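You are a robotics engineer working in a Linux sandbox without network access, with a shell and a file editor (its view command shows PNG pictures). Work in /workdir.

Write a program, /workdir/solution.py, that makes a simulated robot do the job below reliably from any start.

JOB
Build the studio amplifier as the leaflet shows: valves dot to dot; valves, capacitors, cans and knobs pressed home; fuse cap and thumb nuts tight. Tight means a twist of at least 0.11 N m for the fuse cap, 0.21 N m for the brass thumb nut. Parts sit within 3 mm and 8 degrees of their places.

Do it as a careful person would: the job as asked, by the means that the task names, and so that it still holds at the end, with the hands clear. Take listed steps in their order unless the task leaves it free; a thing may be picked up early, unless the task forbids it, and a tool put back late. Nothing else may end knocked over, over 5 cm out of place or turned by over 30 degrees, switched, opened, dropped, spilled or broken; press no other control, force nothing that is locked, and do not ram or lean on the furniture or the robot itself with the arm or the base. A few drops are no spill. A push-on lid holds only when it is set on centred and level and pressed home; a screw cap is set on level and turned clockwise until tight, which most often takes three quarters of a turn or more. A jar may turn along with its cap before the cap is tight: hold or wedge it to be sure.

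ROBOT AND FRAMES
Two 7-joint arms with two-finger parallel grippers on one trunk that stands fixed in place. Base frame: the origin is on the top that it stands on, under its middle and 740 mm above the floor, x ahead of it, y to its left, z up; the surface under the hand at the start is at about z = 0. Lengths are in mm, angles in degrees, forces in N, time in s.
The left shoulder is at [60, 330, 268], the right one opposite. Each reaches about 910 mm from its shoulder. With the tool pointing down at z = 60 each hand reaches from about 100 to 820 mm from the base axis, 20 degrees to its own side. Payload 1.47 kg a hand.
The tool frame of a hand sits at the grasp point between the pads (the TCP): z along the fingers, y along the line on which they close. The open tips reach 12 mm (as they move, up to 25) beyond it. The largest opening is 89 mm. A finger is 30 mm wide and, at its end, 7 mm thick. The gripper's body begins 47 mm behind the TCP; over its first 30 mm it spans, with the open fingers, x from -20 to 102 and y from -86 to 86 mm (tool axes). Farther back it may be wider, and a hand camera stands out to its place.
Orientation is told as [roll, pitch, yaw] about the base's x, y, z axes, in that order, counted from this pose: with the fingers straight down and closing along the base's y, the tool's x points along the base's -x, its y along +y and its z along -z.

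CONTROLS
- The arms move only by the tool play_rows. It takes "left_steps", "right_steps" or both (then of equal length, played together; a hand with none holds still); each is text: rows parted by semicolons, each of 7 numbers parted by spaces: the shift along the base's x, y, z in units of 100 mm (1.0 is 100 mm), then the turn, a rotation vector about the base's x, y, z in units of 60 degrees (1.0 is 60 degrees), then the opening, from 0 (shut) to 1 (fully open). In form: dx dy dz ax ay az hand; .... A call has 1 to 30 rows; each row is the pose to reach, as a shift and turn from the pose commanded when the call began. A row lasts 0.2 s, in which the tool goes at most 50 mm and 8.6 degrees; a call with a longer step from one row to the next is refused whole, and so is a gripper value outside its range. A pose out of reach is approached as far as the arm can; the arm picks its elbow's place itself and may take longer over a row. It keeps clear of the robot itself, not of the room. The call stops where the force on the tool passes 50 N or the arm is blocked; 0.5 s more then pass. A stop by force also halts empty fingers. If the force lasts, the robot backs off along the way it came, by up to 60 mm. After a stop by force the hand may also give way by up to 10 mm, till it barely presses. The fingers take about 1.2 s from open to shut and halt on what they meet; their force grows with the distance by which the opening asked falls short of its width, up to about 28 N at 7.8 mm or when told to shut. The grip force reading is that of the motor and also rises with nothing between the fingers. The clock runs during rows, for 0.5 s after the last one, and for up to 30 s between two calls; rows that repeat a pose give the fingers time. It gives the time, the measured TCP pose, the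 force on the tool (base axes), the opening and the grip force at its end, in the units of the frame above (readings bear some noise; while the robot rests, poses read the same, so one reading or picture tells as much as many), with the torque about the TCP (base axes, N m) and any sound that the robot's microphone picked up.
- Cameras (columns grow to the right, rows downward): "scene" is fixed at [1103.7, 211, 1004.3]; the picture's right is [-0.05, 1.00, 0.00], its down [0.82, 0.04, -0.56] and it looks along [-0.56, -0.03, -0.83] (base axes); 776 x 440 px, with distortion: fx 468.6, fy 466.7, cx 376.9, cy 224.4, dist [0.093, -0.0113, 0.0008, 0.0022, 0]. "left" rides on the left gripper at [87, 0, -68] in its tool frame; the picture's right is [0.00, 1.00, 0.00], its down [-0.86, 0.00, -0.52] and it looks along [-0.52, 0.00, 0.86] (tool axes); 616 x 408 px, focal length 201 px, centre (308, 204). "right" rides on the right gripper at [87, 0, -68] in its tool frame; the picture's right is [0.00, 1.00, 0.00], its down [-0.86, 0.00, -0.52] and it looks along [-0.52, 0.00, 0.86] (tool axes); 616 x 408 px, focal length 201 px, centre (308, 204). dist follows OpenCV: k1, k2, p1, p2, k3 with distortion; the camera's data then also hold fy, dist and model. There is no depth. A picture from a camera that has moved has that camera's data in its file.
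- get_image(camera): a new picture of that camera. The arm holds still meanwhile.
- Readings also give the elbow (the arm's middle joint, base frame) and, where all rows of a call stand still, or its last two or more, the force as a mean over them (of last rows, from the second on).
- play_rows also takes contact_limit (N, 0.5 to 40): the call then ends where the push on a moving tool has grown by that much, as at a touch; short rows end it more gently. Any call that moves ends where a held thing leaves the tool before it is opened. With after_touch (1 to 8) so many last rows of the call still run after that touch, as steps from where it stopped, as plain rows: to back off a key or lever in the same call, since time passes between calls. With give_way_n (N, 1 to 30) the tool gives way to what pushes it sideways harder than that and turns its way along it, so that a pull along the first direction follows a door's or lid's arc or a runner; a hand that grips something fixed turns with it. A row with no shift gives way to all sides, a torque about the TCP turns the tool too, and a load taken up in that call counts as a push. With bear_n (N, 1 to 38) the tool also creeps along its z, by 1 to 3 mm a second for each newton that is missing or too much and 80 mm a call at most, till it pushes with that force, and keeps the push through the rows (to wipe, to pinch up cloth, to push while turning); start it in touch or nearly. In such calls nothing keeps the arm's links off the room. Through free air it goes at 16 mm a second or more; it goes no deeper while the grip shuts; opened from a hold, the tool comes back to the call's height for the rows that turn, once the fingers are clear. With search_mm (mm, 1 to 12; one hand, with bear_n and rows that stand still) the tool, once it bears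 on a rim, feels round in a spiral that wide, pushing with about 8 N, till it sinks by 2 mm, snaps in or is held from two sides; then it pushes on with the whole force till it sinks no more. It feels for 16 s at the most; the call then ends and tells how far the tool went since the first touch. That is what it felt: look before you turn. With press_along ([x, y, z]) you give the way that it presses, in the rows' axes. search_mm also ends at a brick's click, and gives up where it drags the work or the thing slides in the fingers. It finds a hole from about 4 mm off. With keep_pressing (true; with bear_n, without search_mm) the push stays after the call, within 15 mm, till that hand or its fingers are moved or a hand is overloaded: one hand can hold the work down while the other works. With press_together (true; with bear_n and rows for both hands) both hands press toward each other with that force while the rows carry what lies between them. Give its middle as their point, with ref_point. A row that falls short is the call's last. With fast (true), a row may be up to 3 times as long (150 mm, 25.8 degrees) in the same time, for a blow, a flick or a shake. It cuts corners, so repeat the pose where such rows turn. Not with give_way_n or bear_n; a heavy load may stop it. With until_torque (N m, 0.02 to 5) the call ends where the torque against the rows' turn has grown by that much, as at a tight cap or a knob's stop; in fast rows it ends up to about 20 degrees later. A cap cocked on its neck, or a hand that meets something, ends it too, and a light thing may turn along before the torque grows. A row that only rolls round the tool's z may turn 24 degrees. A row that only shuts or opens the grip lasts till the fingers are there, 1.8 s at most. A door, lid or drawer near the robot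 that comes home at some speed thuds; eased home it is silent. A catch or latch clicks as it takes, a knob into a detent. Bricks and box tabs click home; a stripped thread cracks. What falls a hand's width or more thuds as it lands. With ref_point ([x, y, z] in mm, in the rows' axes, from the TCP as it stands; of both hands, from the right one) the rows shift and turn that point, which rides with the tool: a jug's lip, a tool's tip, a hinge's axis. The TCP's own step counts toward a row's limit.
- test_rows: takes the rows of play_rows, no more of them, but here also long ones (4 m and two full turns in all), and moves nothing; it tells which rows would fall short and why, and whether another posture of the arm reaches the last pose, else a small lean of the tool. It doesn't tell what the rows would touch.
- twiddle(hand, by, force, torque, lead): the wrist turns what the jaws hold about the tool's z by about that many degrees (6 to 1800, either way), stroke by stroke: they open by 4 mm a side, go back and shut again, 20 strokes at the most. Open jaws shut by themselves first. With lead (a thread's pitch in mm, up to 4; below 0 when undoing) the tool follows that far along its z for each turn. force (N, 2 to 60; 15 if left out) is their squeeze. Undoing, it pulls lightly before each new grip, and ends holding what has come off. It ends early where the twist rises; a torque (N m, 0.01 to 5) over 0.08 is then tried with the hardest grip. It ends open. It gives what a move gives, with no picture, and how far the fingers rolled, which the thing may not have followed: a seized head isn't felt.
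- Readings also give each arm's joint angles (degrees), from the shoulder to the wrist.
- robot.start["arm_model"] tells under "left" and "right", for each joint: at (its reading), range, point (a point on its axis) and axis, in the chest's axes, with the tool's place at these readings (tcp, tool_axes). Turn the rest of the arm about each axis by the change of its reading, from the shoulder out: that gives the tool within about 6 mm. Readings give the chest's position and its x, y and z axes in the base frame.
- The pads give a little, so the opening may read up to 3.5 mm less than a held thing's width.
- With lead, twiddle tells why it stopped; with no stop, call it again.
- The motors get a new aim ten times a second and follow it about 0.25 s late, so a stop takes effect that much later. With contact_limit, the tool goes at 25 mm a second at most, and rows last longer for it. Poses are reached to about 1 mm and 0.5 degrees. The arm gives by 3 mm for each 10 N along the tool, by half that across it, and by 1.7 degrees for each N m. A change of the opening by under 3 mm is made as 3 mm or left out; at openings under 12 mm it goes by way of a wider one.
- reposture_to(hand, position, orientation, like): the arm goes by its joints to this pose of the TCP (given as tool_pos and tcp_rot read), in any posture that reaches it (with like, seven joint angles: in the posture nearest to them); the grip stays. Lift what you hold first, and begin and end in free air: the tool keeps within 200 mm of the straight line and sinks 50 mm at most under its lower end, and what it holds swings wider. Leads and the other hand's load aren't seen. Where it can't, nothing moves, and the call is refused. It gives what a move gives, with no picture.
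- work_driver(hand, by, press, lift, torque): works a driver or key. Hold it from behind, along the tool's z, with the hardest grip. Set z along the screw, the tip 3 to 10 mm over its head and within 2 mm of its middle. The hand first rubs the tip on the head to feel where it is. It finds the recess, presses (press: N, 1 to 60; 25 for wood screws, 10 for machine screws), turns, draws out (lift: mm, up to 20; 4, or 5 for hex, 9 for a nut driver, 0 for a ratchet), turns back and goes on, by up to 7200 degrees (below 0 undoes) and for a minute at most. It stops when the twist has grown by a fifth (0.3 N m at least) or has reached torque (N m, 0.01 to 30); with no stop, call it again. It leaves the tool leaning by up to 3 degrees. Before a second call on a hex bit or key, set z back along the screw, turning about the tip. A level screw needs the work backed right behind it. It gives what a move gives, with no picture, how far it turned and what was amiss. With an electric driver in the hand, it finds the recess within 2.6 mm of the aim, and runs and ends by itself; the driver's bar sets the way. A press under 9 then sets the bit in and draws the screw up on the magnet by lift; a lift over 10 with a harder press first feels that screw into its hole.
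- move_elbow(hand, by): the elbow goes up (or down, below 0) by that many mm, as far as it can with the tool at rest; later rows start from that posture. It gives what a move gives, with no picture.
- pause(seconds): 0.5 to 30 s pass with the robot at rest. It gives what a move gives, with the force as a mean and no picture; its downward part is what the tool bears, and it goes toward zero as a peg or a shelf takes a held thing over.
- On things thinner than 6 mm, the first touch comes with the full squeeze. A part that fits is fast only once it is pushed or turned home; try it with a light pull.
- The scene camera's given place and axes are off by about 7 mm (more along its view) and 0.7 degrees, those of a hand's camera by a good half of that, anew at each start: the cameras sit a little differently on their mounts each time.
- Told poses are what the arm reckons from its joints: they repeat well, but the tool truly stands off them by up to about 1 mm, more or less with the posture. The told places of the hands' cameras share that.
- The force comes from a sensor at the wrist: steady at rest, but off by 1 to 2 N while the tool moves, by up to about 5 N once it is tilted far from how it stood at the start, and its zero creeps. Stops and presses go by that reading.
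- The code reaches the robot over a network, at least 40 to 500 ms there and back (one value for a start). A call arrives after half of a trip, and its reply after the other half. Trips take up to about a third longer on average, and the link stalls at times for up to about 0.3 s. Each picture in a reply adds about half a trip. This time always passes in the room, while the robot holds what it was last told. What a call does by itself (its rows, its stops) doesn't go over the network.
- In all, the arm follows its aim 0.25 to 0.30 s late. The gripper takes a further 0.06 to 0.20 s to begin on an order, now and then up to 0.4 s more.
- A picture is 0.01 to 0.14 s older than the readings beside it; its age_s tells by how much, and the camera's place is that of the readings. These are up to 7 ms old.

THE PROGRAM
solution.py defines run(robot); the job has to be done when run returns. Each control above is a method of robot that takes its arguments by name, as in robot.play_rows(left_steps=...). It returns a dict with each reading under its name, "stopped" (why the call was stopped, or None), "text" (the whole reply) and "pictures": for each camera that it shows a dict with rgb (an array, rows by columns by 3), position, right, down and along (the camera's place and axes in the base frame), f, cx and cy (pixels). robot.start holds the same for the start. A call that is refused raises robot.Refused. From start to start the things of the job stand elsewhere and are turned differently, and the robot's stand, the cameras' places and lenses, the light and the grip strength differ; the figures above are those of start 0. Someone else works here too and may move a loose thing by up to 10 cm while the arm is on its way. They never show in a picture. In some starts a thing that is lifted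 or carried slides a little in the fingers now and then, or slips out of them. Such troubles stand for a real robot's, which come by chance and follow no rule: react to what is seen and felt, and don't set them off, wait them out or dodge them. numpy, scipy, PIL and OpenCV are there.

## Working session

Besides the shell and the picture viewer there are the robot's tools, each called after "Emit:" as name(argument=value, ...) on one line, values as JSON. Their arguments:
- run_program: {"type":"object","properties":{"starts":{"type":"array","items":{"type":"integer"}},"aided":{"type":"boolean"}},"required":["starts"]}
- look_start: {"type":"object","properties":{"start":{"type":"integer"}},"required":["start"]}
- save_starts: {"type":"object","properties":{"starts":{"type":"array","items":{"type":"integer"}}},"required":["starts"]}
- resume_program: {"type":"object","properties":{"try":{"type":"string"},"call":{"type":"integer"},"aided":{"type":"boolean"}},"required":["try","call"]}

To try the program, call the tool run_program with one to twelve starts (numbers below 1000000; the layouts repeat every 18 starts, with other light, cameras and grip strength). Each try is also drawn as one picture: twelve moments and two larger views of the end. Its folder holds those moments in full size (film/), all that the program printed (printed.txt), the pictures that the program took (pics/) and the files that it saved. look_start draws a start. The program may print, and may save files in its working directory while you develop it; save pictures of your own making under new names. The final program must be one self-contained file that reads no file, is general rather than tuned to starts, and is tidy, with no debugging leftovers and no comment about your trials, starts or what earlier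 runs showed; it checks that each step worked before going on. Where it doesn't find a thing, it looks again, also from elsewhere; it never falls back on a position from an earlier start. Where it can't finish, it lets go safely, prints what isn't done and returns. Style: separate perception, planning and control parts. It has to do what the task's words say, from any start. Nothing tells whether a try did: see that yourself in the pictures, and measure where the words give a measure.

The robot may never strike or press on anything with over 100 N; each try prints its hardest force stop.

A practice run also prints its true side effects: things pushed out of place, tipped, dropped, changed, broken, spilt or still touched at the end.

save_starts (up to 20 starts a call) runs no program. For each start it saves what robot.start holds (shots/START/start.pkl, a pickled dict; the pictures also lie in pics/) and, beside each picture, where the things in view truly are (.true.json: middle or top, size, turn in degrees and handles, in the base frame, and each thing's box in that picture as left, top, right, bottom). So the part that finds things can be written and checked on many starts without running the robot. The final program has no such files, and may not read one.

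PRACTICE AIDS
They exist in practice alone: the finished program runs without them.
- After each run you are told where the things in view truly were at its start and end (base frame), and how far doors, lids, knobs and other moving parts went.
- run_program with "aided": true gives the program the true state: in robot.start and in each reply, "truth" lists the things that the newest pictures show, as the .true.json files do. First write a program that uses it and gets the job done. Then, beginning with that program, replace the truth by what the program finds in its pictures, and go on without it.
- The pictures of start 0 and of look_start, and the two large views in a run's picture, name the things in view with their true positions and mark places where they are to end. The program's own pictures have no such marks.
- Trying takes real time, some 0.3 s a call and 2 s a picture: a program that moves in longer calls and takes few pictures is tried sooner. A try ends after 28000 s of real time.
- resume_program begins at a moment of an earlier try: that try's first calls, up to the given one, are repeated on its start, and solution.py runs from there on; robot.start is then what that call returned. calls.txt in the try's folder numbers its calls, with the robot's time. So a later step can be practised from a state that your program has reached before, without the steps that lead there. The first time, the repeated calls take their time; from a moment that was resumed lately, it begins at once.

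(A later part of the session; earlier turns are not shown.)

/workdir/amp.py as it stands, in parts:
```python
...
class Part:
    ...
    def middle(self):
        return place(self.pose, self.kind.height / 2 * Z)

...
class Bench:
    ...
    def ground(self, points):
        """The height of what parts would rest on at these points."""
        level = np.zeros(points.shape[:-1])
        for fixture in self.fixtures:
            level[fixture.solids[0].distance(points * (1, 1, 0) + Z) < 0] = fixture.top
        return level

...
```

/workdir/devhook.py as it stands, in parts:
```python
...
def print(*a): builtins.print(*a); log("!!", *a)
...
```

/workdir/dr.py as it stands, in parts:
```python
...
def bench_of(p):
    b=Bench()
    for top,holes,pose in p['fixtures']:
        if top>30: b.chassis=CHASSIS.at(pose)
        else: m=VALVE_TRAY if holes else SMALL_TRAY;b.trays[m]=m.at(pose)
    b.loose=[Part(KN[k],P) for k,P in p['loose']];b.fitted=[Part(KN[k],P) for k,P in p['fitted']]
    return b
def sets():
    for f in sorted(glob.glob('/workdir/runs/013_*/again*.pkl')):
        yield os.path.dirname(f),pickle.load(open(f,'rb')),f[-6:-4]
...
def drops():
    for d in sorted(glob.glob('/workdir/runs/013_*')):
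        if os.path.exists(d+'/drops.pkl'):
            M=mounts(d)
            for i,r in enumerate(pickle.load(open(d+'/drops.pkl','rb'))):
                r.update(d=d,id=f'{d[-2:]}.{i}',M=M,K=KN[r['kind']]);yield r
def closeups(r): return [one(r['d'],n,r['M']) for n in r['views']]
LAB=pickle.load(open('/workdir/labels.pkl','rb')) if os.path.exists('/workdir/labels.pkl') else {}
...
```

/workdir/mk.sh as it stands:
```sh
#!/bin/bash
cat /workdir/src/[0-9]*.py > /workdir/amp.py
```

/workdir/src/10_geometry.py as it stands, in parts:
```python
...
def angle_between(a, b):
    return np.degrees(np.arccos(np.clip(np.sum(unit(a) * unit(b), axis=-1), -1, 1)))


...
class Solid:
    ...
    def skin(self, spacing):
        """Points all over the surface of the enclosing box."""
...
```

```bash
cd /workdir && cat src/80_fitter* src/90_job*; cat devhook.py; cat exp.py; cat dr.py
```

```text
# ======================================================================================================================
# Control: handling the parts
# ======================================================================================================================

TRIAL_FORCE, FULL_FORCE = 18, 37
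PECKS = [(0, 0, 0), (2.5, 0, 0), (-2.5, 0, 0), (0, 0, 7), (0, 0, -7),      # ahead, aside and turned
         (1.2, 2.2, 0), (-1.2, -2.2, 0), (1.2, -2.2, 0), (-1.2, 2.2, 0)]


class Fitter:
    """Takes parts from where they are and puts them in their sockets."""

    def __init__(self, arms, scout, bench):
        self.arms, self.scout, self.bench = arms, scout, bench
        self.source = None       # the part that was last picked up, as it lay before

    def fit(self, kind, at):
        """Puts a part of this kind in its socket, by way of a tray if it has to be taken anew."""
        socket, handling = socket_for(kind, at, self.bench), HANDLING[kind]
        for _ in range(5):
            hand, spot = self.fetch(kind, socket)
            if spot is socket:
                break
            self.put_down(hand, spot)
        else:
            raise Setback(f"the {kind.name} cannot be taken so that it fits")
        if kind.keyed and not hand.load.oriented:
            self.scout.read_key(hand)
        if handling.snaps:
            self.press_in(hand, socket)
        else:
            self.set_in(hand, socket)
            if handling.torque:
                self.screw_down(hand, socket)
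            hand.release()
        self.bench.fitted.append(Part(kind, pose_of((*at, handling.home))))
        with suppress(Setback):
            hand.withdraw()

    def fetch(self, kind, socket):
        """Picks up a part of this kind; returns the hand that has it and the place to which it can take it."""
        for _ in range(6):
            part, grasp = self.choose(kind, socket)
            hand, planned = self.arms.use(grasp.side), part.pose
            try:
                self.arms.go(hand, backed(planned @ grasp.grip, STANDOFF), grasp.opening)
                if not self.scout.confirm(part, hand.view()):
                    if not self.scout.examine(part):
                        self.scout.take_stock([part.middle])
                elif pose_gap(planned @ grasp.grip, part.pose @ grasp.grip) < 6:
                    self.pick(hand, part, grasp)
                    return hand, grasp.place
            except Setback:
                part.failed += (grasp,)
                raise
        raise Setback(f"the {kind.name} is never where it was seen")

    def choose(self, kind, socket):
        """The part of this kind to take, and the grasp for it: one that is in the way, else one that is easy to take."""
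        bench = self.bench
        home = nearest_side(bench.tray_of(kind).pose[:3, 3])
        linkages = {side: self.arms.hands[side].linkage for side in sorted(SHOULDERS, key=lambda side: side != home)}
        parts = [part for part in bench.loose if part.kind is kind]
        for part in sorted(parts, key=lambda part: (bench.ground(part.middle[None])[0] < PLATE, not part.upright)):
            if not part.examined and kind.marked_on("side", "top") and not self.scout.examine(part):
                self.scout.take_stock([part.middle])
                raise Setback(f"the {kind.name} was not where it had been seen")
            grasp = plan_move(part, socket, bench, linkages)
            if grasp:
                return part, grasp
        for part in parts:
            part.failed = ()
        raise Setback(f"no {kind.name} can be got at")

    def pick(self, hand, part, grasp):
        tool = part.pose @ grasp.grip
        hand.line(backed(tool, STANDOFF - 15))
        if abs(hand.opening - grasp.opening) > 3:
            hand.grip(grasp.opening)
        if hand.touch(tool, 6, stride=5) and hand.off(tool) > 2:
            part.examined, part.score = False, 0
            raise Setback(f"the hand met something on its way to the {part.kind.name}")
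        hand.settle(tool, 0.8)
        if not hand.take(replace(part, pose=inverse(grasp.grip), examined=part.examined and part.upright, failed=())):
            hand.grip(grasp.opening)
            part.examined, part.score = False, 0
            raise Setback(f"the fingers missed the {part.kind.name}")
        self.bench.loose.remove(part)
        self.source = part
        hand.line(shifted(hand.pose, STANDOFF * Z), 15)

    def aim(self, hand, spot, height, angle):
        """The tool's pose that has the held part's foot at this height over its place."""
        return spot.pose(height, angle) @ inverse(hand.load.pose)

    def bring(self, hand, spot):
        """Carries the held part high over its place and makes sure of that; returns which way round it goes in."""
        low = spot.seat + STANDOFF
        high = max(low, *(shape.top + 15 for shape in spot.fixture.shapes))
        for _ in range(3):
            solids = self.arms.obstacles(hand)
            angle = plan_turn(hand.linkage, hand.pose, hand.load, spot, solids)
            if angle is None:
                raise Setback(f"there is no room to put the {hand.load.kind.name} in as it is held")
            tools = [self.aim(hand, spot, height, angle) for height in np.linspace(low, high, 4)]
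            self.arms.go(hand, tools[max(np.flatnonzero(hand.linkage.posture_for(tools)[1]), default=0)])
            planned = self.aim(hand, spot, spot.seat, angle)
            found = self.scout.line_up(hand, spot.fixture, 6, sidestep=58 * (hand.load.kind is GUARD))
            if not found and spot.fixture is self.bench.chassis:
                self.scout.locate_chassis(hand, spot.fixture.pose)
            elif pose_gap(planned, self.aim(hand, spot, spot.seat, angle)) < 7:
                break
        if HANDLING[hand.load.kind].torque and spot.fixture is self.bench.chassis:
            back = turning_room(hand.linkage, hand.joints, planned, spot.pose(0)[:3, 3], 1, hand.opening + 9, solids)
            hand.roll(hand.held.pose[:3, 3], back)
            angle += back
        return angle

    def lower(self, hand, spot, angle):
        """Lines the held part up by sight just over its place, and lowers it till it touches."""
        if hand.touch(self.aim(hand, spot, spot.clear + 9, angle), 6, stride=5):
            raise Setback(f"something is in the {hand.load.kind.name}'s way")
        self.scout.line_up(hand, spot.fixture, 2)
        hand.settle(self.aim(hand, spot, spot.clear + 6, angle))
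        hand.tare()
        if spot.clear - spot.strands < 30 or not hand.touch(self.aim(hand, spot, spot.strands + 8, angle), 3, stride=5):
            hand.touch(self.aim(hand, spot, spot.seat - 3, angle), 3)

    def raise_off(self, hand, spot):
        """Lifts the held part off its place; tells whether it came away freely."""
        return not hand.touch(shifted(hand.pose, (spot.clear + 9 - hand.foot_height) * Z), 10, stride=5)

    def set_in(self, hand, spot):
        """Sets the held part in a place that takes it without force."""
        angle = self.bring(hand, spot)
        for turned in (0, 0.5, -0.5):
            self.lower(hand, spot, angle + turned)
            if not spot.takes(hand.foot_height) and hand.load.kind is GUARD:
                hand.nestle(6)
            elif not spot.takes(hand.foot_height):
                hand.search(8, 3)
            if spot.takes(hand.foot_height):
                return angle
            self.raise_off(hand, spot)
        raise Setback(f"the {hand.load.kind.name} finds no way in")

    def put_down(self, hand, spot):
        angle = self.set_in(hand, spot)
        self.bench.loose.append(replace(hand.load, pose=spot.pose(spot.seat, angle)))
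        hand.release(12)
        hand.withdraw()

    def press(self, hand, socket, foot, sunk=False):
        """Presses harder and harder on a part whose foot is this far below the hand, turning it the way its key urges.
        The full force is used only once the part sinks; tells whether it did."""
        axes, start, force = hand.pose[:3, :3], hand.pose[2, 3], 3
        for _ in range(14):
            force = min(force + 5, FULL_FORCE if sunk else TRIAL_FORCE)
            hand.push(force, axes)
            height = hand.pose[2, 3] - foot
            sunk = sunk or start - hand.pose[2, 3] > 3.5 or socket.takes(height)
            stalled = force == (FULL_FORCE if sunk else TRIAL_FORCE) and abs(hand.twist) < (0.15 if sunk else 0.06)
            if hand.snapped or stalled or height < socket.seat - 4:
                break
            axes = turn(Z, np.clip((3.5 if sunk else 10) * hand.twist, -1.3, 1.3)) @ axes
        hand.push(2, axes)
        return sunk

    def press_in(self, hand, socket):
        """Presses the held part home, trying a little to the side or turned if it finds no way in."""
        kind, angle = hand.load.kind, self.bring(hand, socket)
        for ahead, aside, turned in PECKS:
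            self.lower(hand, socket.beside(turn(Z, heading_of(hand.pose)) @ (ahead, aside, 0)), angle + turned * kind.keyed)
            sunk = hand.snapped or self.press(hand, socket, hand.pose[2, 3] - hand.foot_height)
            if sunk and not hand.snapped:
                self.scout.check_load(hand, hand.view())
            if hand.snapped or sunk and socket.takes(hand.foot_height - 2) or not self.raise_off(hand, socket):
                break
        else:
            hand.load.examined = hand.load.oriented = False
            raise Setback(f"the {kind.name} finds no way in")
        standing = Part(kind, socket.pose(max(hand.foot_height, socket.seat), angle), examined=True)
        hand.release()
        if not hand.snapped:
            self.bench.loose.append(standing)
            self.press_on(hand, kind, socket)
            self.bench.loose.remove(standing)
        elif kind is KNOB:
            self.true_up(hand, Part(kind, socket.pose(socket.seat)))

    def press_on(self, hand, kind, socket):
        """Presses with the shut fingers on a part that stands in its socket."""
        def tips_at(height):
            return pose_of(socket.pose(height + kind.height)[:3, 3] - fingertip(0) * hand.pose[:3, 2], hand.pose[:3, :3])

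        hand.withdraw(60)
        hand.line(tips_at(socket.strands + 15))
        hand.grip(0)
        hand.tare()
        hand.touch(tips_at(socket.seat - 3), 3)
        foot = tips_at(socket.seat)[2, 3] - socket.seat
        self.press(hand, socket, foot, sunk=True)
        if not hand.snapped and abs(hand.pose[2, 3] - foot - socket.seat) > 1.5:
            raise Setback(f"the {kind.name} does not go home")

    def true_up(self, hand, knob):
        """Turns a knob that has been pressed home till its pointer stands right."""
        centre = knob.pose[:3, 3]
        for _ in range(2):
            error = self.scout.read_pointer(hand, knob)
            if abs(error) < 5.5:
                return
            spin = heading_of(inverse(spun(knob.pose, error)) @ hand.pose)
            hand.roll(centre, 22.5 - spin % 45)
            hand.grip(0)
            hand.roll(centre, -error, 2, until_torque=0.25)
            hand.release()

    def screw_down(self, hand, socket):
        """Turns the held part clockwise, stroke by stroke, till it has been felt to be tight twice running."""
        kind, solids = hand.load.kind, self.arms.obstacles(hand)
        handling, centre = HANDLING[kind], (socket.pose(0)[:3, 3] + hand.held.pose[:3, 3]) / 2 * (1, 1, 0)
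        turned = stops = 0
        for _ in range(40):
            room, before = turning_room(hand.linkage, hand.joints, hand.pose, centre, -1, kind.width + 9, solids), hand.pose
            stopped = hand.roll(centre, -room, 8 if stops else 20, bear_n=4, until_torque=handling.torque)
            turned += (heading_of(before) - heading_of(hand.pose) + 30) % 360 - 30
            cocked = stopped and turned < handling.thread / 2
            if cocked:
                hand.roll(centre, 60)
                turned -= 60
            stops = stops + 1 if stopped and not cocked else 0
            if stops == 2:
                return
            if turned > 1.3 * handling.thread + 400:
                break
            height = np.interp(turned, (0, handling.thread), (handling.seat, handling.home))
            centre = self.shift_grip(hand, centre + height * Z, 60 if stops else 300, solids) * (1, 1, 0)
        if hand.touch(shifted(hand.pose, 12 * Z), 9):
            hand.release()
            raise Impasse(f"the {kind.name} does not come tight")
        self.source.examined = hand.load.examined = False
        raise Setback(f"the {kind.name} does not take the thread")

    def shift_grip(self, hand, foot, most, solids):
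        """Lets go of a part that stands on its thread, turns back and takes it again; returns where it was felt."""
        kind = hand.load.kind
        hand.release()
        tool = pose_of(foot) @ grip_on(kind, heading_of(hand.pose))
        hand.line(shifted(tool, 3 * Z))
        back = min(most, turning_room(hand.linkage, hand.joints, tool, foot, 1, kind.width + 9, solids))
        hand.roll(foot, back, 23)
        hand.settle(swung(tool, turn(Z, back), foot), 0.7)
        before = hand.pose
        if not hand.take(Part(kind, inverse(grip_on(kind, 0)))):
            hand.grip(kind.width + 9)
            raise Setback(f"the {kind.name} is gone from its thread")
        closing = before[:3, 1]
        return foot + closing * (closing @ (hand.pose[:3, 3] - foot)) * 0.7

    def recover(self):
        """After a setback, frees the hands and finds out where things are."""
        for hand in self.arms.hands.values():
            if hand.load and not hand.holds(hand.load.kind):
                lost, hand.load = hand.held.middle, None
                hand.withdraw(max(TRAVEL_HEIGHT - hand.pose[2, 3], 10))
                self.scout.take_stock([lost, self.source.middle])
            elif hand.load:
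                self.put_back(hand)
            elif hand.pose[2, 3] < TRAVEL_HEIGHT - 40:
                hand.withdraw()
        self.scout.take_stock()

    def put_back(self, hand):
        """Stands the held part on its tray, or else lays it where it came from."""
        bench, part = self.bench, self.source
        hand.line(shifted(hand.pose, max(200 - hand.foot_height, 0) * Z), 15)
        self.scout.check_load(hand, hand.view())
        for spot in standing_places(hand.held, bench, SHOULDERS[hand.side]):
            if plan_turn(hand.linkage, hand.pose, hand.load, spot, self.arms.obstacles(hand)) is not None:
                return self.put_down(hand, spot)
        tool = part.pose @ inverse(hand.load.pose)
        self.arms.go(hand, shifted(tool, STANDOFF * Z))
        hand.touch(shifted(tool, -2 * Z), 3, stride=4)
        bench.loose.append(Part(part.kind, hand.held.pose, score=0))
        hand.release(12)
        hand.withdraw()


# ======================================================================================================================
# The job
# ======================================================================================================================
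< truncated lines 293-326 >
...tock, lambda: None):
        while undone and persist(lambda: fitter.fit(*undone[0]), fitter.recover):
            undone.pop(0)
    for hand in arms.hands.values():
        if hand.load:
            persist(fitter.recover, lambda: None)
        persist(lambda: arms.park(hand), hand.withdraw)
    print("Not done: " + ", ".join(kind.name for kind, _ in undone) + "." if undone else "The amplifier is built.")


# ---- development only
import pickle, time, builtins, traceback, os, re
np.set_printoptions(precision=1, suppress=True, linewidth=200)
LOG = open("log.txt", "w", buffering=1)
T0 = time.process_time()
START = int(re.findall(r"start(\d+)", os.getcwd())[-1]) if re.findall(r"start(\d+)", os.getcwd()) else -1
def log(*a): builtins.print(*a, file=LOG)
def print(*a): builtins.print(*a); log("!!", *a)
def desc(T): return np.r_[T[:3, 3], bearing(T[:3, 0]), angle_between(T[:3, 2], Z)]
TAG = ["start"]; COUNT = [0]; TRUTH = [None]; CALLS = [0]; LAST = [None]; WORLD = {}
NAMES = {CAPACITOR: "can capacitor", KNOB: "fluted knob", FUSE: "cartridge fuse"}
_call, _view = Hand.call, Hand.view
class TimeUp(Exception): pass
CAP_S = [2600]; BEFORE = [None]
def call(self, control, **kw):
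    if self.reading.get("time_s", 0) > CAP_S[0]: raise TimeUp()
    if BEFORE[0]: kw = BEFORE[0](self, control, kw)
    try: rep = _call(self, control, **kw)
    except Setback as e: log("  REFUSED", control, e); raise
    CALLS[0] += 1
    if control == "get_image":
        TRUTH[0] = rep.get("truth"); return rep
    s = self.side; opts = {k: v for k, v in kw.items() if not k.endswith("_steps") and k not in ("hand", "position", "orientation", "like", "press_along")}
    n = kw.get(s + "_steps", "").count(";") + 1
    P = self.pose
    extra = [x.split("; the commanded")[0].replace("the force on the tool changed by as much as was asked", "CONTACT").replace(" (left hand)", "").replace(" (right hand)", "") for x in rep["text"].split("\n") if not x.startswith(("left_", "right_", "time_s", "chest")) and "joints allow" not in x and "stops so far" not in x]
    o = ",".join(f"{k[:5]}={v}" if v is not True else k for k, v in opts.items())
    log(f"  #{CALLS[0]} t{rep['time_s']:.0f} {s[0]} {control[:4]}{n} {o} p{P[:3,3]} h{heading_of(P):.1f} l{angle_between(P[:3,2],-Z):.1f} F{self.value('contact_force')} T{np.round(self.value('wrist_torque'),2).tolist()} w{self.opening:.1f}" + (f" foot{self.foot_height:.1f}" if self.load else "") + (f" q{self.joints.round().astype(int)}" if kw.get('fast') or control[:4]=='repo' else '') + (f" {extra}" if extra else ""))
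    return rep
def view(self, picture=None):
    picture = picture or self.call("get_image", camera=self.side)["pictures"][self.side]
    v = _view(self, picture); COUNT[0] += 1
    p = dict(picture); p.update(tool=(self.pose[:3, 3], self.pose[:3, :3]), width=self.opening, truth=TRUTH[0], side=self.side, error=self.mount.error.copy(), white=self.mount.white.copy())
    b = WORLD.get("bench"); pack = lambda q: (q.kind.name, q.pose.copy())
    p.update(load=self.load and pack(self.held), loose=[pack(q) for q in b.loose], fitted=[pack(q) for q in b.fitted], fixtures=[(f.top, len(f.holes), f.pose.copy()) for f in b.fixtures], held=[pack(h.held) for h in WORLD["arms"].hands.values() if h.load])
    name = f"p{COUNT[0]:03d}_{self.side[0]}_{TAG[0]}.pkl"; pickle.dump(p, open(name, "wb")); v.name = name; log("  pic", name, f"call{CALLS[0]}")
    return v
Hand.call, Hand.view = call, view
def true_of(part):
    c = [t for t in TRUTH[0] or [] if t["name"] == NAMES.get(part.kind, part.kind.name)]
    return min(c, key=lambda t: norm(np.array(t["centre"]) - part.middle)) if c else None
def err(part):
    t = true_of(part)
    if not t: return f"at{desc(part.pose)}"
    return f"e{part.middle - t['centre']} yaw{wrap(bearing(part.pose[:3, 0]) - t['yaw']):.1f} tilt{angle_between(part.axis, Z):.1f}/{t['tilt']}"
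def wrap_method(cls, name, before=None, after=None):
    old = getattr(cls, name)
    def new(self, *a, **k):
        if before: before(self, *a, **k)
        r = old(self, *a, **k)
        if after: after(self, r, *a, **k)
        return r
    setattr(cls, name, new)
def tag(t): TAG[0] = t.replace(" ", "")
def spy(name):
    old = globals()[name]
    def new(*a, **k):
        r = old(*a, **k); WORLD[name] = r; return r
    globals()[name] = new
for n_ in ("fit_part", "fit_held", "fit_fixture", "read_mark"): spy(n_)
def mk():
    r = WORLD.pop("read_mark", "-"); return f"mark {r if r is None or isinstance(r, str) else round(float(r), 1)}"
def fixerr(f):
    t = [t for t in TRUTH[0] or [] if "chassis" in t["name"]]
    return f"e{f.pose[:2, 3] - t[0]['centre'][:2]} yaw{bearing(f.pose[:3, 0]) - t[0]['yaw']:.2f}" if t and f.top > 30 else f"at{desc(f.pose)}"
wrap_method(Scout, "__init__", after=lambda s, r, arms, bench: WORLD.update(bench=bench, arms=arms))
wrap_method(Scout, "survey", lambda s, *a: tag("survey"), lambda s, r, *a: [log("FOUND", q.kind.name, f"{q.score:.2f}", q.middle, q.axis if not q.upright else "") for q in s.bench.loose] + [log("FIXTURES", [desc(f.pose) for f in s.bench.fixtures], "missing", [k.name for k in s.bench.missing])])
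wrap_method(Scout, "locate_chassis", after=lambda s, r, h, *a, **k: log("CHASSIS", h.side, len(r), f"{WORLD['fit_fixture'].support:.2f}", fixerr(s.bench.chassis), h.mount.error[:3, 3], rotation_vector(h.mount.error[:3, :3])))
wrap_method(Scout, "take_stock", lambda s, *a: (tag("stock"), log("STOCK", a, [k.name for k in s.bench.missing])))
wrap_method(Scout, "examine", lambda s, q: tag("examine" + q.kind.name), lambda s, r, q: log("EXAMINE", q.kind.name, r, f"{WORLD['fit_part'].score:.2f}", err(q), mk()))
wrap_method(Scout, "confirm", after=lambda s, r, q, v: log("CONFIRM", q.kind.name, r, f"{WORLD['fit_part'].score:.2f}", err(q), mk()))
wrap_method(Scout, "check_load", after=lambda s, r, h, v: log("LOAD", h.load.kind.name, r, f"{WORLD['fit_held'][0].score:.2f} slid{int(WORLD['fit_held'][1])}", err(h.held), mk(), "in tool", h.load.pose[:3, 3], h.load.axis * 57))
wrap_method(Scout, "line_up", lambda s, h, f, d, **k: tag(("high" if d > 3 else "hover") + h.load.kind.name), lambda s, r, h, f, d, **k: log("LINEUP", r, f"{WORLD['fit_fixture'].support:.2f} n{WORLD['fit_fixture'].count}", fixerr(f)))
wrap_method(Scout, "read_key", lambda s, h: tag("pins"), lambda s, r, h: log("PINS", mk(), err(h.held)))
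wrap_method(Scout, "read_pointer", lambda s, h, k: tag("pointer"), lambda s, r, h, k: log("POINTER", f"{r:.1f}", err(k)))
wrap_method(Fitter, "fit", lambda s, k, at: log(f"STEP {k.name} {at} cpu{time.process_time() - T0:.0f}"))
wrap_method(Fitter, "choose", after=lambda s, r, k, so: (tag("over" + k.name), log("GRASP", k.name, r[1].side, f"spin{heading_of(r[1].grip):.0f} pitch{angle_between(r[1].grip[:3, 2], -Z):.0f} cost{r[1].cost:.1f} open{r[1].opening:.0f}", "socket" if r[1].place is so else r[1].place.at)))
wrap_method(Fitter, "recover", lambda s: log("RECOVER"))
_run = run
def run(robot):
    pickle.dump(robot.start, open("start.pkl", "wb"))
    if "SUBSETS" in globals(): STEPS[:] = [STEPS[i] for i in SUBSETS(START)]
    try: (globals().get("EXPERIMENTS", {}).get(START) or _run)(robot)
    except TimeUp: print("time cap")
    except Exception: log(traceback.format_exc()); raise
# ---- drop data experiment
def drop_experiment(robot):
    CAP_S[0] = 1150
    rng = np.random.default_rng(START)
    bench = Bench(); arms = Arms(robot, bench); scout = Scout(arms, bench); fitter = Fitter(arms, scout, bench)
    persist(lambda: scout.survey(robot.start["pictures"]), lambda: None)
    junk = []
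    old_solids = Bench.solids
    Bench.solids = lambda self, without=None: old_solids(self, without) + junk
    records = []
    def scene_truth():
        rep = robot.get_image(camera="scene"); return rep.get("truth") or [], rep["pictures"]["scene"]
    def drop(kind, at):
        socket = socket_for(kind, at, bench)
        before = scene_truth()[0]
        hand, spot = fitter.fetch(kind, socket)
        share = rng.uniform(0.0, 0.95); state = {"done": False}
        def hook(h, control, kw):
            key = h.side + "_steps"
            if control == "play_rows" and h.load and kw.get("fast") and not state["done"]:
                rows = [r.split() for r in kw[key].split(";")]; n = int(share * len(rows))
                rows = rows[:n + 3]
                for r in rows[n:]: r[6] = "%.4f" % min(1, (kind.width + 25) / FULL_OPENING)
                rows += [rows[-1]] * 3
                state["done"] = True
                return {**kw, key: ";".join(" ".join(r) for r in rows[:30])}
            return kw
        BEFORE[0] = hook
        try:
            fitter.bring(hand, spot)
        except Setback as e: log("dropped:", e)
        BEFORE[0] = None
        lost = hand.held.middle; hand.load = None; hand.grip(FULL_OPENING)
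        hand.withdraw(max(300 - hand.pose[2, 3], 10)); hand.call("pause", seconds=4)
        tag("after"); hand.view(); now = list(TRUTH[0] or []) + scene_truth()[0]
        name = NAMES.get(kind, kind.name)
        known = [q.middle for q in bench.loose + bench.assembly if q.kind is kind] + [np.array(r["truth"]["centre"]) for r in records if r["kind"] == kind.name and r["truth"]]
        c = [t for t in now if t["name"] == name and all(norm(np.array(t["centre"]) - k) > 12 for k in known)]
        t = c[0] if c else None
        rec = dict(kind=kind.name, lost=lost, source=fitter.source.middle, share=share, truth=t, views=[], count=COUNT[0])
        records.append(rec); log("DROP", kind.name, lost, t and {k: v for k, v in t.items() if k != "box"})
        if t and t["centre"][2] > -20:
            point = np.array(t["centre"], float); tag("drop" + kind.name)
            side = nearest_side(point)
            if 200 < norm((SHOULDERS[side] - point)[:2]) < 950:
                h, away = arms.use(side), bearing(point - SHOULDERS[side])
                for heading in (-115, 0, 115):
                    v = arms.look(h, close_ups(point, away + heading, bench.solids()), TALLEST_LOOSE + 20)
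                    if v: rec["views"].append(v.name)
            r = max(t["size"]) / 2
            junk.append(Solid.cylinder(*point[:2], 0, t["foot_top_z"][1], r if kind is not GUARD else 60))
        pickle.dump(records, open("drops.pkl", "wb"))
    steps = list(STEPS)
    fits = [steps[i] for i in (int(rng.integers(0, 3)), 5 + int(rng.integers(0, 2)), 7 + int(rng.integers(0, 2)), 12 + int(rng.integers(0, 2)))][START % 2:]
    drops = [s for s in steps if s not in fits and s[0] is not GUARD]
    drops = [drops[i] for i in rng.permutation(len(drops))]
    drops.insert(int(rng.integers(3, 12)), (GUARD, (0, 0)))
    for s in fits:
        try: fitter.fit(*s)
        except Setback as e:
            log("fit failed", e)
            for h in arms.hands.values():
                if h.load: h.load = None; h.grip(FULL_OPENING)
                h.withdraw()
    for i, s in enumerate(drops):
        try: drop(*s)
        except Setback as e:
            log("drop failed", e); BEFORE[0] = None
            for h in arms.hands.values():
                h.load = None
                if h.pose[2, 3] < 190:
                    with suppress(Setback): h.withdraw()
        if i % 4 == 3 or i == len(drops) - 1:
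            tag(f"again{i}")
            with suppress(Setback):
                pairs = [(v.name, v.earlier.name) for v in scout.look_again()]
                tr, pic = scene_truth()
                pickle.dump(dict(pairs=pairs, truth=tr, scene=pic, drops=len(records)), open(f"again{i:02d}.pkl", "wb"))
Scout.take_stock = lambda self, near=(): None
EXPERIMENTS = {s: drop_experiment for s in range(78, 90)}
from dv import *
import os
KN={k.name:k for k in HANDLING}
def one(d,name,M):
    p=pickle.load(open(f'{d}/{name}','rb'));T=pose_of(*p['tool'])
    v=View(p,M[p['side']],[s.placed(T) for s in finger_solids(p['width'])+HAND_SOLIDS[:2]]);v.p=p;v.name=name;v.tool=T;v.side=p['side'];return v
def mounts(d):
    M={}
    for f in sorted(glob.glob(d+'/p[0-9]*again*.pkl')):
        s={'l':'left','r':'right'}[os.path.basename(f).split('_')[1]]
        if s not in M: p=pickle.load(open(f,'rb'));M[s]=Mount(p['error'],p['white'])
    return M
def bench_of(p):
    b=Bench()
    for top,holes,pose in p['fixtures']:
        if top>30: b.chassis=CHASSIS.at(pose)
        else: m=VALVE_TRAY if holes else SMALL_TRAY;b.trays[m]=m.at(pose)
    b.loose=[Part(KN[k],P) for k,P in p['loose']];b.fitted=[Part(KN[k],P) for k,P in p['fitted']]
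    return b
def sets():
    for f in sorted(glob.glob('/workdir/runs/013_*/again*.pkl')):
        yield os.path.dirname(f),pickle.load(open(f,'rb')),f[-6:-4]
def again_views(d,A,M):
    V=[]
    for a,b in A['pairs']:
        v=one(d,a,M);v.earlier=one(d,b,M);V.append(v)
    return V
def drops():
    for d in sorted(glob.glob('/workdir/runs/013_*')):
        if os.path.exists(d+'/drops.pkl'):
            M=mounts(d)
            for i,r in enumerate(pickle.load(open(d+'/drops.pkl','rb'))):
                r.update(d=d,id=f'{d[-2:]}.{i}',M=M,K=KN[r['kind']]);yield r
def closeups(r): return [one(r['d'],n,r['M']) for n in r['views']]
LAB=pickle.load(open('/workdir/labels.pkl','rb')) if os.path.exists('/workdir/labels.pkl') else {}
def links(d):
    st=pickle.load(open(d+'/start.pkl','rb'))
    return {s:Linkage(st['arm_model'][s],np.array(st['chest position'])) for s in SHOULDERS}
def free_socket(K,b):
    for k,at in STEPS:
        if k is K and not any(q.kind is K and norm(q.pose[:2,3]-at)<5 for q in b.fitted): return socket_for(K,at,b)
def home_links(K,b,L):
    home=nearest_side(b.tray_of(K).pose[:3,3]);return {s:L[s] for s in sorted(L,key=lambda s:s!=home)}
def say(g,so):
    if not g: return 'NONE'
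    return f"{g.side[0]} pitch{angle_between(g.grip[:3,2],-Z):.0f} cost{g.cost:.0f} "+('socket' if g.place is so else 'stand' if g.place.axes[2,2]>.5 else 'lie')
def say(g,so,K=None):
    if not g: return 'NONE'
    if not hasattr(g,'grip'): return f'SHOVE {g}'
    s=f"{g.side[0]} pitch{angle_between(g.grip[:3,2],-Z):.0f} open{g.opening:.0f} cost{g.cost:.0f} "
    return s+('socket' if g.place is so else f'tilt{angle_between(g.place.axes[:,2],Z):.0f} seat{g.place.seat:.0f} at{np.round(g.place.pose(0)[:2,3])}')+(' endwise' if abs(g.grip[2,1])>.7 else '')
def plot(b,q,extra=(),half=110,size=300):
    c=q.middle;g=np.linspace(-half,half,size);P=np.stack(np.meshgrid(c[0]+g,c[1]-g),-1);P=np.dstack([P,np.zeros((size,size))])
    def height(S):
        h=np.zeros((size,size))
        for s in S:
            if norm(s.pose[:2,3]-c[:2])<half*1.5+norm(s.half): h=np.maximum(h,np.nan_to_num(1e5*(1-s.entry(np.r_[c[:2],1e5],P)),neginf=0))
        return h
    h=height(b.obstacles(without=q));im=np.dstack([255-np.clip(h*1.3,0,230)]*3).astype(np.uint8)
    im[height(q.solids)>0]=(255,80,80)
    for S,col in extra: m=height(S)>0;im[m]=im[m]//2+np.array(col)//2
    return np.ascontiguousarray(im)
```

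```bash
cd /workdir && cat src/90_job*; cat lab.py; cat pl.py; cat t.py; cat mock.py; cat dv.py; ls runs | tail -30; free -m
```

```text
# ======================================================================================================================
# The job
# ======================================================================================================================

STEPS = [*((KNOB, at) for at in SHAFTS),
         (FUSE, FUSE_HOLDER), (CAP, FUSE_HOLDER),
         *((CAPACITOR, at) for at in CAPACITOR_SOCKETS),
         *((DRIVER, at) for at in DRIVER_SOCKETS),
         *((CAN, at) for at in DRIVER_SOCKETS),
         (RECTIFIER, RECTIFIER_SOCKET), *((OUTPUT, at) for at in reversed(OUTPUT_SOCKETS)),
         (GUARD, (0, 0)),
         *((NUT, at) for at in POSTS)]
ATTEMPTS = 5


def persist(step, recover):
    """Does a step, recovering from setbacks and trying again; tells whether it was done."""
    for attempt in range(ATTEMPTS):
        try:
            if attempt:
                recover()
            step()
            return True
        except Setback as setback:
            print(f"Setback: {setback}.")
            if isinstance(setback, Impasse):
                break
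    return False


def run(robot):
    bench = Bench()
    arms = Arms(robot, bench)
    scout = Scout(arms, bench)
    fitter = Fitter(arms, scout, bench)
    undone = list(STEPS)
    if persist(lambda: scout.survey(robot.start["pictures"]), lambda: None) and persist(scout.take_stock, lambda: None):
        while undone and persist(lambda: fitter.fit(*undone[0]), fitter.recover):
            undone.pop(0)
    for hand in arms.hands.values():
        if hand.load:
            persist(fitter.recover, lambda: None)
        persist(lambda: arms.park(hand), hand.withdraw)
    print("Not done: " + ", ".join(kind.name for kind, _ in undone) + "." if undone else "The amplifier is built.")
from dr import *
out={}
for r in drops():
    t=r['truth'];K=r['K']
    if not t or not r['views']: continue
    V=closeups(r);b=bench_of(V[0].p);S=b.solids();c=np.array(t['centre'],float);res=[]
    tilt=t['tilt']
    for yaw in (range(0,360,15) if 0<tilt<180 else [t['yaw']]):
        R=turn(Z,yaw)@turn(Y,tilt);P=pose_of(c-R@(K.height/2*Z),R)
        q=fit_part(Part(K,P),V,S,3)
        if norm(q.middle-c)<8: res.append(q)
    if not res: print(r['id'],K.name,'none');continue
    res.sort(key=lambda q:-q.score);q=res[0]
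    rev=[x.score for x in res if x.axis@q.axis<-.8];oth=[x.score for x in res if abs(x.axis@q.axis)<.8]
    out[r['id']]=q.pose
    print(r['id'],K.name[:8].ljust(8),len(V),f'{q.score:.2f}/{K.shows}',f'rev{max(rev,default=0):.2f} oth{max(oth,default=0):.2f}','e',(q.middle-c).round(0),f'tilt{angle_between(q.axis,Z):.0f}/{tilt}',flush=True)
pickle.dump(out,open('labels.pkl','wb'))
from dr import *
for r in list(drops())[int(sys.argv[1])::int(sys.argv[2])]:
    if r['id'] not in LAB or sys.argv[3:] and r['id'] not in sys.argv[3:]: continue
    K=r['K'];b=bench_of(closeups(r)[0].p);q=Part(K,LAB[r['id']]);b.add(q);so=free_socket(K,b);t=time.time()
    g=plan_move(q,so,b,home_links(K,b,links(r['d'])))
    print(r['id'],K.name[:8].ljust(8),f'tilt{angle_between(q.axis,Z):.0f}',q.middle.round(),say(g,so),f'{time.time()-t:.0f}s',flush=True)
from dr import *
ims=[]
for r in drops():
    if r['id'] not in sys.argv[1:]: continue
    K=r['K'];b=bench_of(closeups(r)[0].p);q=Part(K,LAB[r['id']]);b.add(q);so=free_socket(K,b);L=home_links(K,b,links(r['d']));t=time.time()
    s=plan_shove(q,b,L);ex=[];txt='NONE';t=time.time()-t
    if s:
        d=s.end[:3,3]-s.start[:3,3];old=q.pose;q.pose=shifted(q.pose,d-SHOVE_GAP*unit(d));ex=[(q.solids,(0,255,0)),([x.placed(s.start) for x in finger_solids(0)[:2]],(0,0,255))]
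        txt=f'{s.side} {norm(d):.0f} lean{angle_between(s.start[:3,2],-Z):.0f} then '+say(plan_move(q,so,b,L),so);q.pose=old
    print(r['id'],K.name,f'{t:.0f}s',txt,[int(x[1]) for x in shifts_to_room(q,b,b.obstacles(without=q))],flush=True)
    im=plot(b,q,ex,150);cv2.putText(im,f"{r['id']} {K.name[:6]}",(2,14),0,.5,(255,0,255),2);ims.append(im)
save(vcat([hcat(ims[i:i+5]) for i in range(0,len(ims),5)]))
"kinematic stand-in for the robot: checks row limits, reach and the program's logic"
from lay import *
import amp
class Fake:
    class Refused(Exception): pass
    def __init__(s,st,L):
        s.start=st;s.L=L;s.t=0;s.n=0;s.pics=0;s.repo=0;s.short=0
        s.q={k:np.array(st[k+'_joint angles']) for k in L};s.T={k:L[k].forward(s.q[k][None])[0][0] for k in L};s.w={k:88.8 for k in L};s.width=0
        s.start={**st,**s.rep()}
    def rep(s,stop=None):
        r=dict(stopped=stop,text='',time_s=s.t)
        for k in s.L:
            r[k+'_tool_pos']=s.T[k][:3,3];r[k+'_tcp_rot']=Rotation.from_matrix(s.T[k][:3,:3]@FINGERS_DOWN).as_euler('xyz',degrees=True);r[k+'_joint angles']=s.q[k];r[k+'_width']=s.w[k]
            r[k+'_contact_force']=r[k+'_wrist_torque']=[0,0,0]
        return r
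    def play_rows(s,left_steps=None,right_steps=None,fast=False,**kw):
        k='left' if left_steps else 'right';rows=np.array([r.split() for r in (left_steps or right_steps).split(';')],float);T0=s.T[k];prev=T0;s.n+=1;s.t+=.8
        assert len(rows)<=30
        for r in rows:
            T=pose_of(T0[:3,3]+100*r[:3],Rotation.from_rotvec(60*r[3:6],degrees=True).as_matrix()@T0[:3,:3]);rv=rotation_vector(T[:3,:3]@prev[:3,:3].T);d=norm(T[:3,3]-prev[:3,3])
            lim=25.8 if fast else 24 if norm(np.cross(rv,T[:3,2]))<1 else 8.6
            assert d<=(150 if fast else 50) and norm(rv)<=lim,(d,rv,fast)
            q,miss=s.L[k].solve(s.q[k][None],T[None],12);s.q[k]=q[0];prev=T;s.t+=.2
            s.T[k]=T if miss[0]<3 else s.L[k].forward(q)[0][0]
        s.short+=miss[0]>=3;s.w[k]=rows[-1,6]*88.8 or s.width
        return s.rep()
    def reposture_to(s,hand,position,orientation,like):
        s.repo+=1;s.t+=3;s.q[hand]=np.array(like);s.T[hand]=pose_of(position,Rotation.from_euler('xyz',orientation,degrees=True).as_matrix()@FINGERS_DOWN);return s.rep()
ROLL=Hand.roll
def test(s):
    b,L,st=layout(s);R=Fake(st,L);arms=Arms(R,b);sc=Scout(arms,b);F=Fitter(arms,sc,b);out=[]
    for K in b.missing: b.loose.append(Part(K,b.tray_of(K).pose@pose_of((-60,100,6))))
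    def view(h,p=None): R.pics+=1;R.t+=.4;return type("V",(),dict(blind=[]))()
    Hand.view=view;amp.fit_part=lambda p,*a:replace(p,score=1);amp.read_mark=lambda *a:0
    sc.confirm=lambda *a:True;sc.check_load=lambda *a:True;sc.line_up=lambda h,*a,**k:h.view() is not None
    pick=F.pick
    def mypick(h,p,g): R.width=p.kind.width;pick(h,p,g)
    F.pick=mypick
    def touch(h,goal,f,stride=3): h.line(goal,stride);return bool(h.load) and f==3 and stride==3
    Hand.touch=touch
    def push(h,*a): h.snapped=True
    Hand.push=push;turned=[];sc.read_pointer=lambda *a:0
    def myroll(h,c,a,*x,**k):
        ROLL(h,c,a,*x,**k)
        if 'bear_n' in k:
            turned.append(-a)
            if sum(turned)>HANDLING[h.load.kind].thread: return True
    Hand.roll=myroll
    for side in('right','left'):
        h=arms.use(side);n=[len(sc.look_round(h,place(b.chassis.pose,PLATE*Z),300,50*b.chassis.pose[:3,0]))]
        n+=[len(sc.look_round(h,place(t.pose,TRAY_TOP*Z),330)) for t in b.trays.values() if nearest_side(t.pose[:3,3])==side];out.append(str(n))
    sc.take_stock()
    for K,at in STEPS:
        turned.clear();r0=R.repo
        try: F.fit(K,at)
        except Setback as e:
            out.append(f'{K.name}: {e}');break
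        if turned: out.append(str(turned[:2]))
        if R.repo>r0: out.append(f'{K.name[:3]}R{R.repo-r0}')
    print(s,f't{R.t:.0f} calls{R.n} pics{R.pics} short{R.short}',*out,flush=True)
for s in map(int,sys.argv[1:]): test(s)
from amp import *
STAND=MAST+COLUMNS
import pickle,glob,time,json,sys
from cam import hcat,vcat,save,grid
np.set_printoptions(precision=2,suppress=True,linewidth=170)
def oldview(f,mount):
    p=pickle.load(open(f,'rb'));T=pose_of(*p['tool'])
    v=View(p,mount,[s.placed(T) for s in finger_solids(p['width'])+HAND_SOLIDS[:2]]);v.p=p;return v
def desc(T): return np.r_[T[:3,3],bearing(T[:3,0]),angle_between(T[:3,2],Z)]
def load(d,pat='*'):
    "all views of a run folder, with the last calibration of each camera"
    M={'left':Mount(),'right':Mount()};V=[]
    for f in sorted(glob.glob(f'{d}/p[0-9]*_{pat}.pkl')):
        p=pickle.load(open(f,'rb'));m=M[p['side']];m.error=p['error'];m.white=p['white']/((1.05,1,.9) if '/008_' in '/'+d else 1)
        T=pose_of(*p['tool']);v=View(p,m,[s.placed(T) for s in finger_solids(p['width'])+HAND_SOLIDS[:2]]);v.p=p;v.name=f.split('/')[-1][:-4];v.tool=T;v.side=p['side'];V.append(v)
    return V
def truth_of(v): return v.p['truth'] or []
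def crop(v,P,half_mm,size=220):
    c=v.project(np.array(P,float));d=unplace(v.pose,P)[2];h=half_mm*v.focal/d;s=size/(2*h)
    M=np.array([[s,0,size/2-s*c[0]],[0,s,size/2-s*c[1]]])
    return cv2.warpAffine(v.rgb,M,(size,size),flags=cv2.INTER_CUBIC),M
def dots(im,M,px,col=(0,255,0)):
    for p in px@M[:,:2].T+M[:,2]:
        x,y=int(round(p[0])),int(round(p[1]))
        if 0<=x<im.shape[1]-1 and 0<=y<im.shape[0]-1: im[y:y+2,x:x+2]=col
    return im
def target_of(v):
    "truth thing that a close-up was aimed at"
    tag=v.name.split('_')[2];c=[t for t in truth_of(v) if t['name'].replace(' ','')==tag]
    if not c: return None
    return min(c,key=lambda t:min(angle_between(np.array(t['centre'])-v.eye,v.pose[:3,2])*2,norm((np.array(t['centre'])-v.tool[:3,3])[:2])))
RUNS=sorted(glob.glob('/workdir/runs/008_*'))
KINDS={'can capacitor':CAPACITOR,'driver valve':DRIVER,'rectifier valve':RECTIFIER,'output valve':OUTPUT,'fluted knob':KNOB,'fuse cap':CAP,'shield can':CAN,'cartridge fuse':FUSE,'valve guard':GUARD,'nut':NUT}
def upright_pose(t): return pose_of((*t['centre'][:2],t['foot_top_z'][0]),turn(Z,t['yaw']))
def overlay(v,K,P,half=None,size=260,col=(0,255,0)):
    im,M=crop(v,place(P,(0,0,K.height/2)),half or max(K.height*.55,K.solids[0].half[0]*1.1)+10,size)
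    return dots(im,M,v.project(place(P,K.outline(unplace(P,v.eye)).points)),col)
def with_nuts(tr):
    t=[t for t in tr if t['name']=='fuse cap'][0];T=pose_of(t['centre'],turn(Z,t['yaw']))
    return tr+[dict(name='nut',centre=place(T,q),yaw=t['yaw'],tilt=0,foot_top_z=[20,36],size=[28,28,16]) for q in((-160,70,-5),(-80,70,-5))]
010_start63
010_start64
010_start65
011_start12
011_start4
011_start5
012_start66
012_start67
012_start68
012_start69
012_start70
012_start71
012_start72
012_start73
012_start74
012_start75
012_start76
012_start77
013_start78
013_start79
013_start80
013_start81
013_start82
013_start83
013_start84
013_start85
013_start86
013_start87
013_start88
013_start89
               total        used        free      shared  buff/cache   available
Mem:            3984         371        3291          13         564        3613
Swap:              0           0           0
```

```bash
cd /workdir && export OMP_NUM_THREADS=1 OPENBLAS_NUM_THREADS=1 && ./mk.sh && cat > t.py <<'E'
from dr import *
for r in drops():
    if r['id'] not in LAB: print(r['id'],r['kind'],'--',r['truth'] and r['truth']['centre']);continue
    K=r['K'];b=bench_of(closeups(r)[0].p);q=Part(K,LAB[r['id']]);g=b.ground(q.middle[None])[0]
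    low=np.concatenate([s.skin(4) for s in q.solids])[:,2].min()
    print(r['id'],K.name[:6].ljust(6),f'tilt{angle_between(q.axis,Z):.0f}',q.middle.round().astype(int),f'g{g:.0f} low{low-g:.0f}',end=' | ' )
    if int(r['id'].split('.')[1])%2: print()
for d,A,n in sets(): print(d[-2:],n,len(A['pairs']),A['drops'],end='; ')
E
python3 t.py
```

```text
78.0 fuse c tilt180 [624 167  13] g0 low-0 | 78.1 thumb nut -- None
78.2 capaci tilt90 [359  85  66] g50 low-1 | 78.3 rectif tilt0 [285 120 170] g50 low66 | 
78.4 thumb nut -- None
78.5 output tilt95 [  21 -121   34] g0 low8 | 
78.6 knob   tilt88 [440  43  61] g50 low-2 | 78.7 valve  tilt0 [622 461  31] g20 low0 | 
78.8 knob   tilt0 [639 210  29] g20 low0 | 78.9 shield tilt103 [384  48  79] g50 low-0 | 
79.0 fuse   tilt90 [600 244   5] g0 low0 | 79.1 shield tilt69 [614 404  52] g20 low-1 | 
79.2 fuse c tilt0 [807 340  33] g20 low0 | 79.3 knob   tilt0 [523  85   9] g0 low0 | 
79.4 output tilt88 [ 302 -231   38] g0 low15 | 79.5 rectif tilt89 [421 102  68] g50 low-0 | 
79.6 knob   tilt0 [727 422  29] g20 low0 | 79.7 shield tilt91 [520 290  20] g0 low-2 | 
79.8 thumb nut -- None
79.9 capacitor -- [791.0, -1050.0, -724.0]
79.10 driver valve -- [27.0, -346.0, 15.0]
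80.0 driver tilt91 [195  79  14] g0 low-0 | 80.1 output tilt102 [ 68 -11  27] g0 low-3 | 
80.2 knob   tilt0 [333  48  59] g50 low0 | 80.3 knob   tilt88 [692 177  12] g0 low-2 | 
80.4 fuse cap -- [838.0, -97.0, -728.0]
80.5 shield can -- [818.0, 470.0, -719.0]
80.6 fuse   tilt0 [638 209  19] g0 low0 | 80.7 valve  tilt0 [597 408  31] g20 low0 | 
80.8 thumb nut -- None
80.9 shield tilt91 [689 237  40] g20 low-3 | 
82.0 shield tilt90 [674  94  20] g0 low-2 | 82.1 knob -- [844.0, -5.0, -731.0]
82.2 fuse c tilt91 [640 185  32] g20 low-1 | 82.3 shield tilt89 [659 351  40] g20 low-2 | 
82.4 thumb nut -- None
82.5 output tilt85 [168 121  19] g0 low-4 | 
82.6 fuse   tilt90 [575 220   5] g0 low0 | 82.7 knob   tilt31 [591 219  10] g0 low-5 | 
82.8 valve  tilt69 [531 257 105] g0 low-7 | 82.9 capacitor -- [120.0, 70.0, 16.0]
82.10 driver tilt92 [431  -9  15] g0 low0 | 84.0 knob   tilt87 [731 253  32] g20 low-1 | 84.1 capaci tilt90 [250 -21  37] g20 low-0 | 
84.2 driver valve -- [-6722.0, 9763.0, -60765.0]
84.3 knob   tilt0 [690 230  29] g20 low0 | 
84.4 valve  tilt180 [572 350  31] g20 low0 | 84.5 thumb nut -- None
84.6 thumb nut -- None
84.7 shield tilt0 [639 317  57] g20 low0 | 
84.8 fuse c tilt90 [718 225  32] g20 low-1 | 85.0 rectif tilt90 [213  47  17] g0 low-1 | 85.1 driver tilt91 [ 236 -117   35] g20 low0 | 
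85.2 thumb nut -- None
85.3 output valve -- [19.0, -159.0, 30.0]
85.4 shield can -- [398.0, 40.0, 88.0]
85.5 fuse c tilt0 [772 382  33] g20 low0 | 
85.6 knob   tilt0 [708 282  29] g20 low0 | 85.7 thumb nut -- None
85.8 shield tilt90 [639 306  40] g20 low-1 | 86.0 thumb nut -- None
86.1 fuse   tilt89 [681 460  25] g20 low-0 | 
86.2 capaci tilt0 [ 279 -186   50] g20 low-12 | 86.3 valve  tilt0 [568 429  31] g20 low0 | 
86.4 knob   tilt0 [707 246  29] g20 low0 | 86.5 shield tilt75 [551 287  39] g0 low8 | 
86.6 driver tilt92 [336  31  64] g50 low-0 | 86.7 fuse c tilt88 [697 296  32] g20 low-1 | 
88.0 thumb nut -- None
88.1 knob   tilt0 [544  86  59] g50 low0 | 
88.2 fuse c tilt90 [673 154  11] g0 low-1 | 88.3 thumb nut -- None
88.4 output tilt86 [381 152  70] g50 low-4 | 88.5 fuse   tilt0 [764 314  39] g20 low0 | 
88.6 driver tilt91 [-106  144   14] g0 low-0 | 88.7 rectif tilt0 [177  27  74] g20 low0 | 
88.8 knob   tilt0 [683 257  29] g20 low0 | 89.0 thumb nut -- None
89.1 knob   tilt87 [550  79  12] g0 low-2 | 
89.2 rectif tilt0 [361  98 104] g50 low0 | 89.3 fuse c tilt88 [525 186  61] g50 low-1 | 
89.4 capacitor -- [204.0, -167.0, -724.0]
89.5 knob   tilt88 [764 353  32] g20 low-2 | 
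89.6 thumb nut -- None
89.7 driver tilt91 [ 74 108  14] g0 low-1 | 
89.8 shield tilt89 [611 215  21] g0 low-2 | 89.9 output tilt85 [119  64  21] g0 low-3 | 
89.10 valve  tilt0 [624 456  31] g20 low0 | 78 03 20 4; 78 07 20 8; 79 03 20 4; 79 07 20 7; 79 11 20 11; 80 03 20 4; 80 07 20 7; 82 03 20 4; 82 07 20 8; 84 03 19 4; 84 07 19 8; 85 03 20 4; 85 07 20 7; 86 03 20 3; 86 07 20 7; 88 03 19 4; 88 07 19 8; 89 03 20 4; 89 07 20 8; 
```

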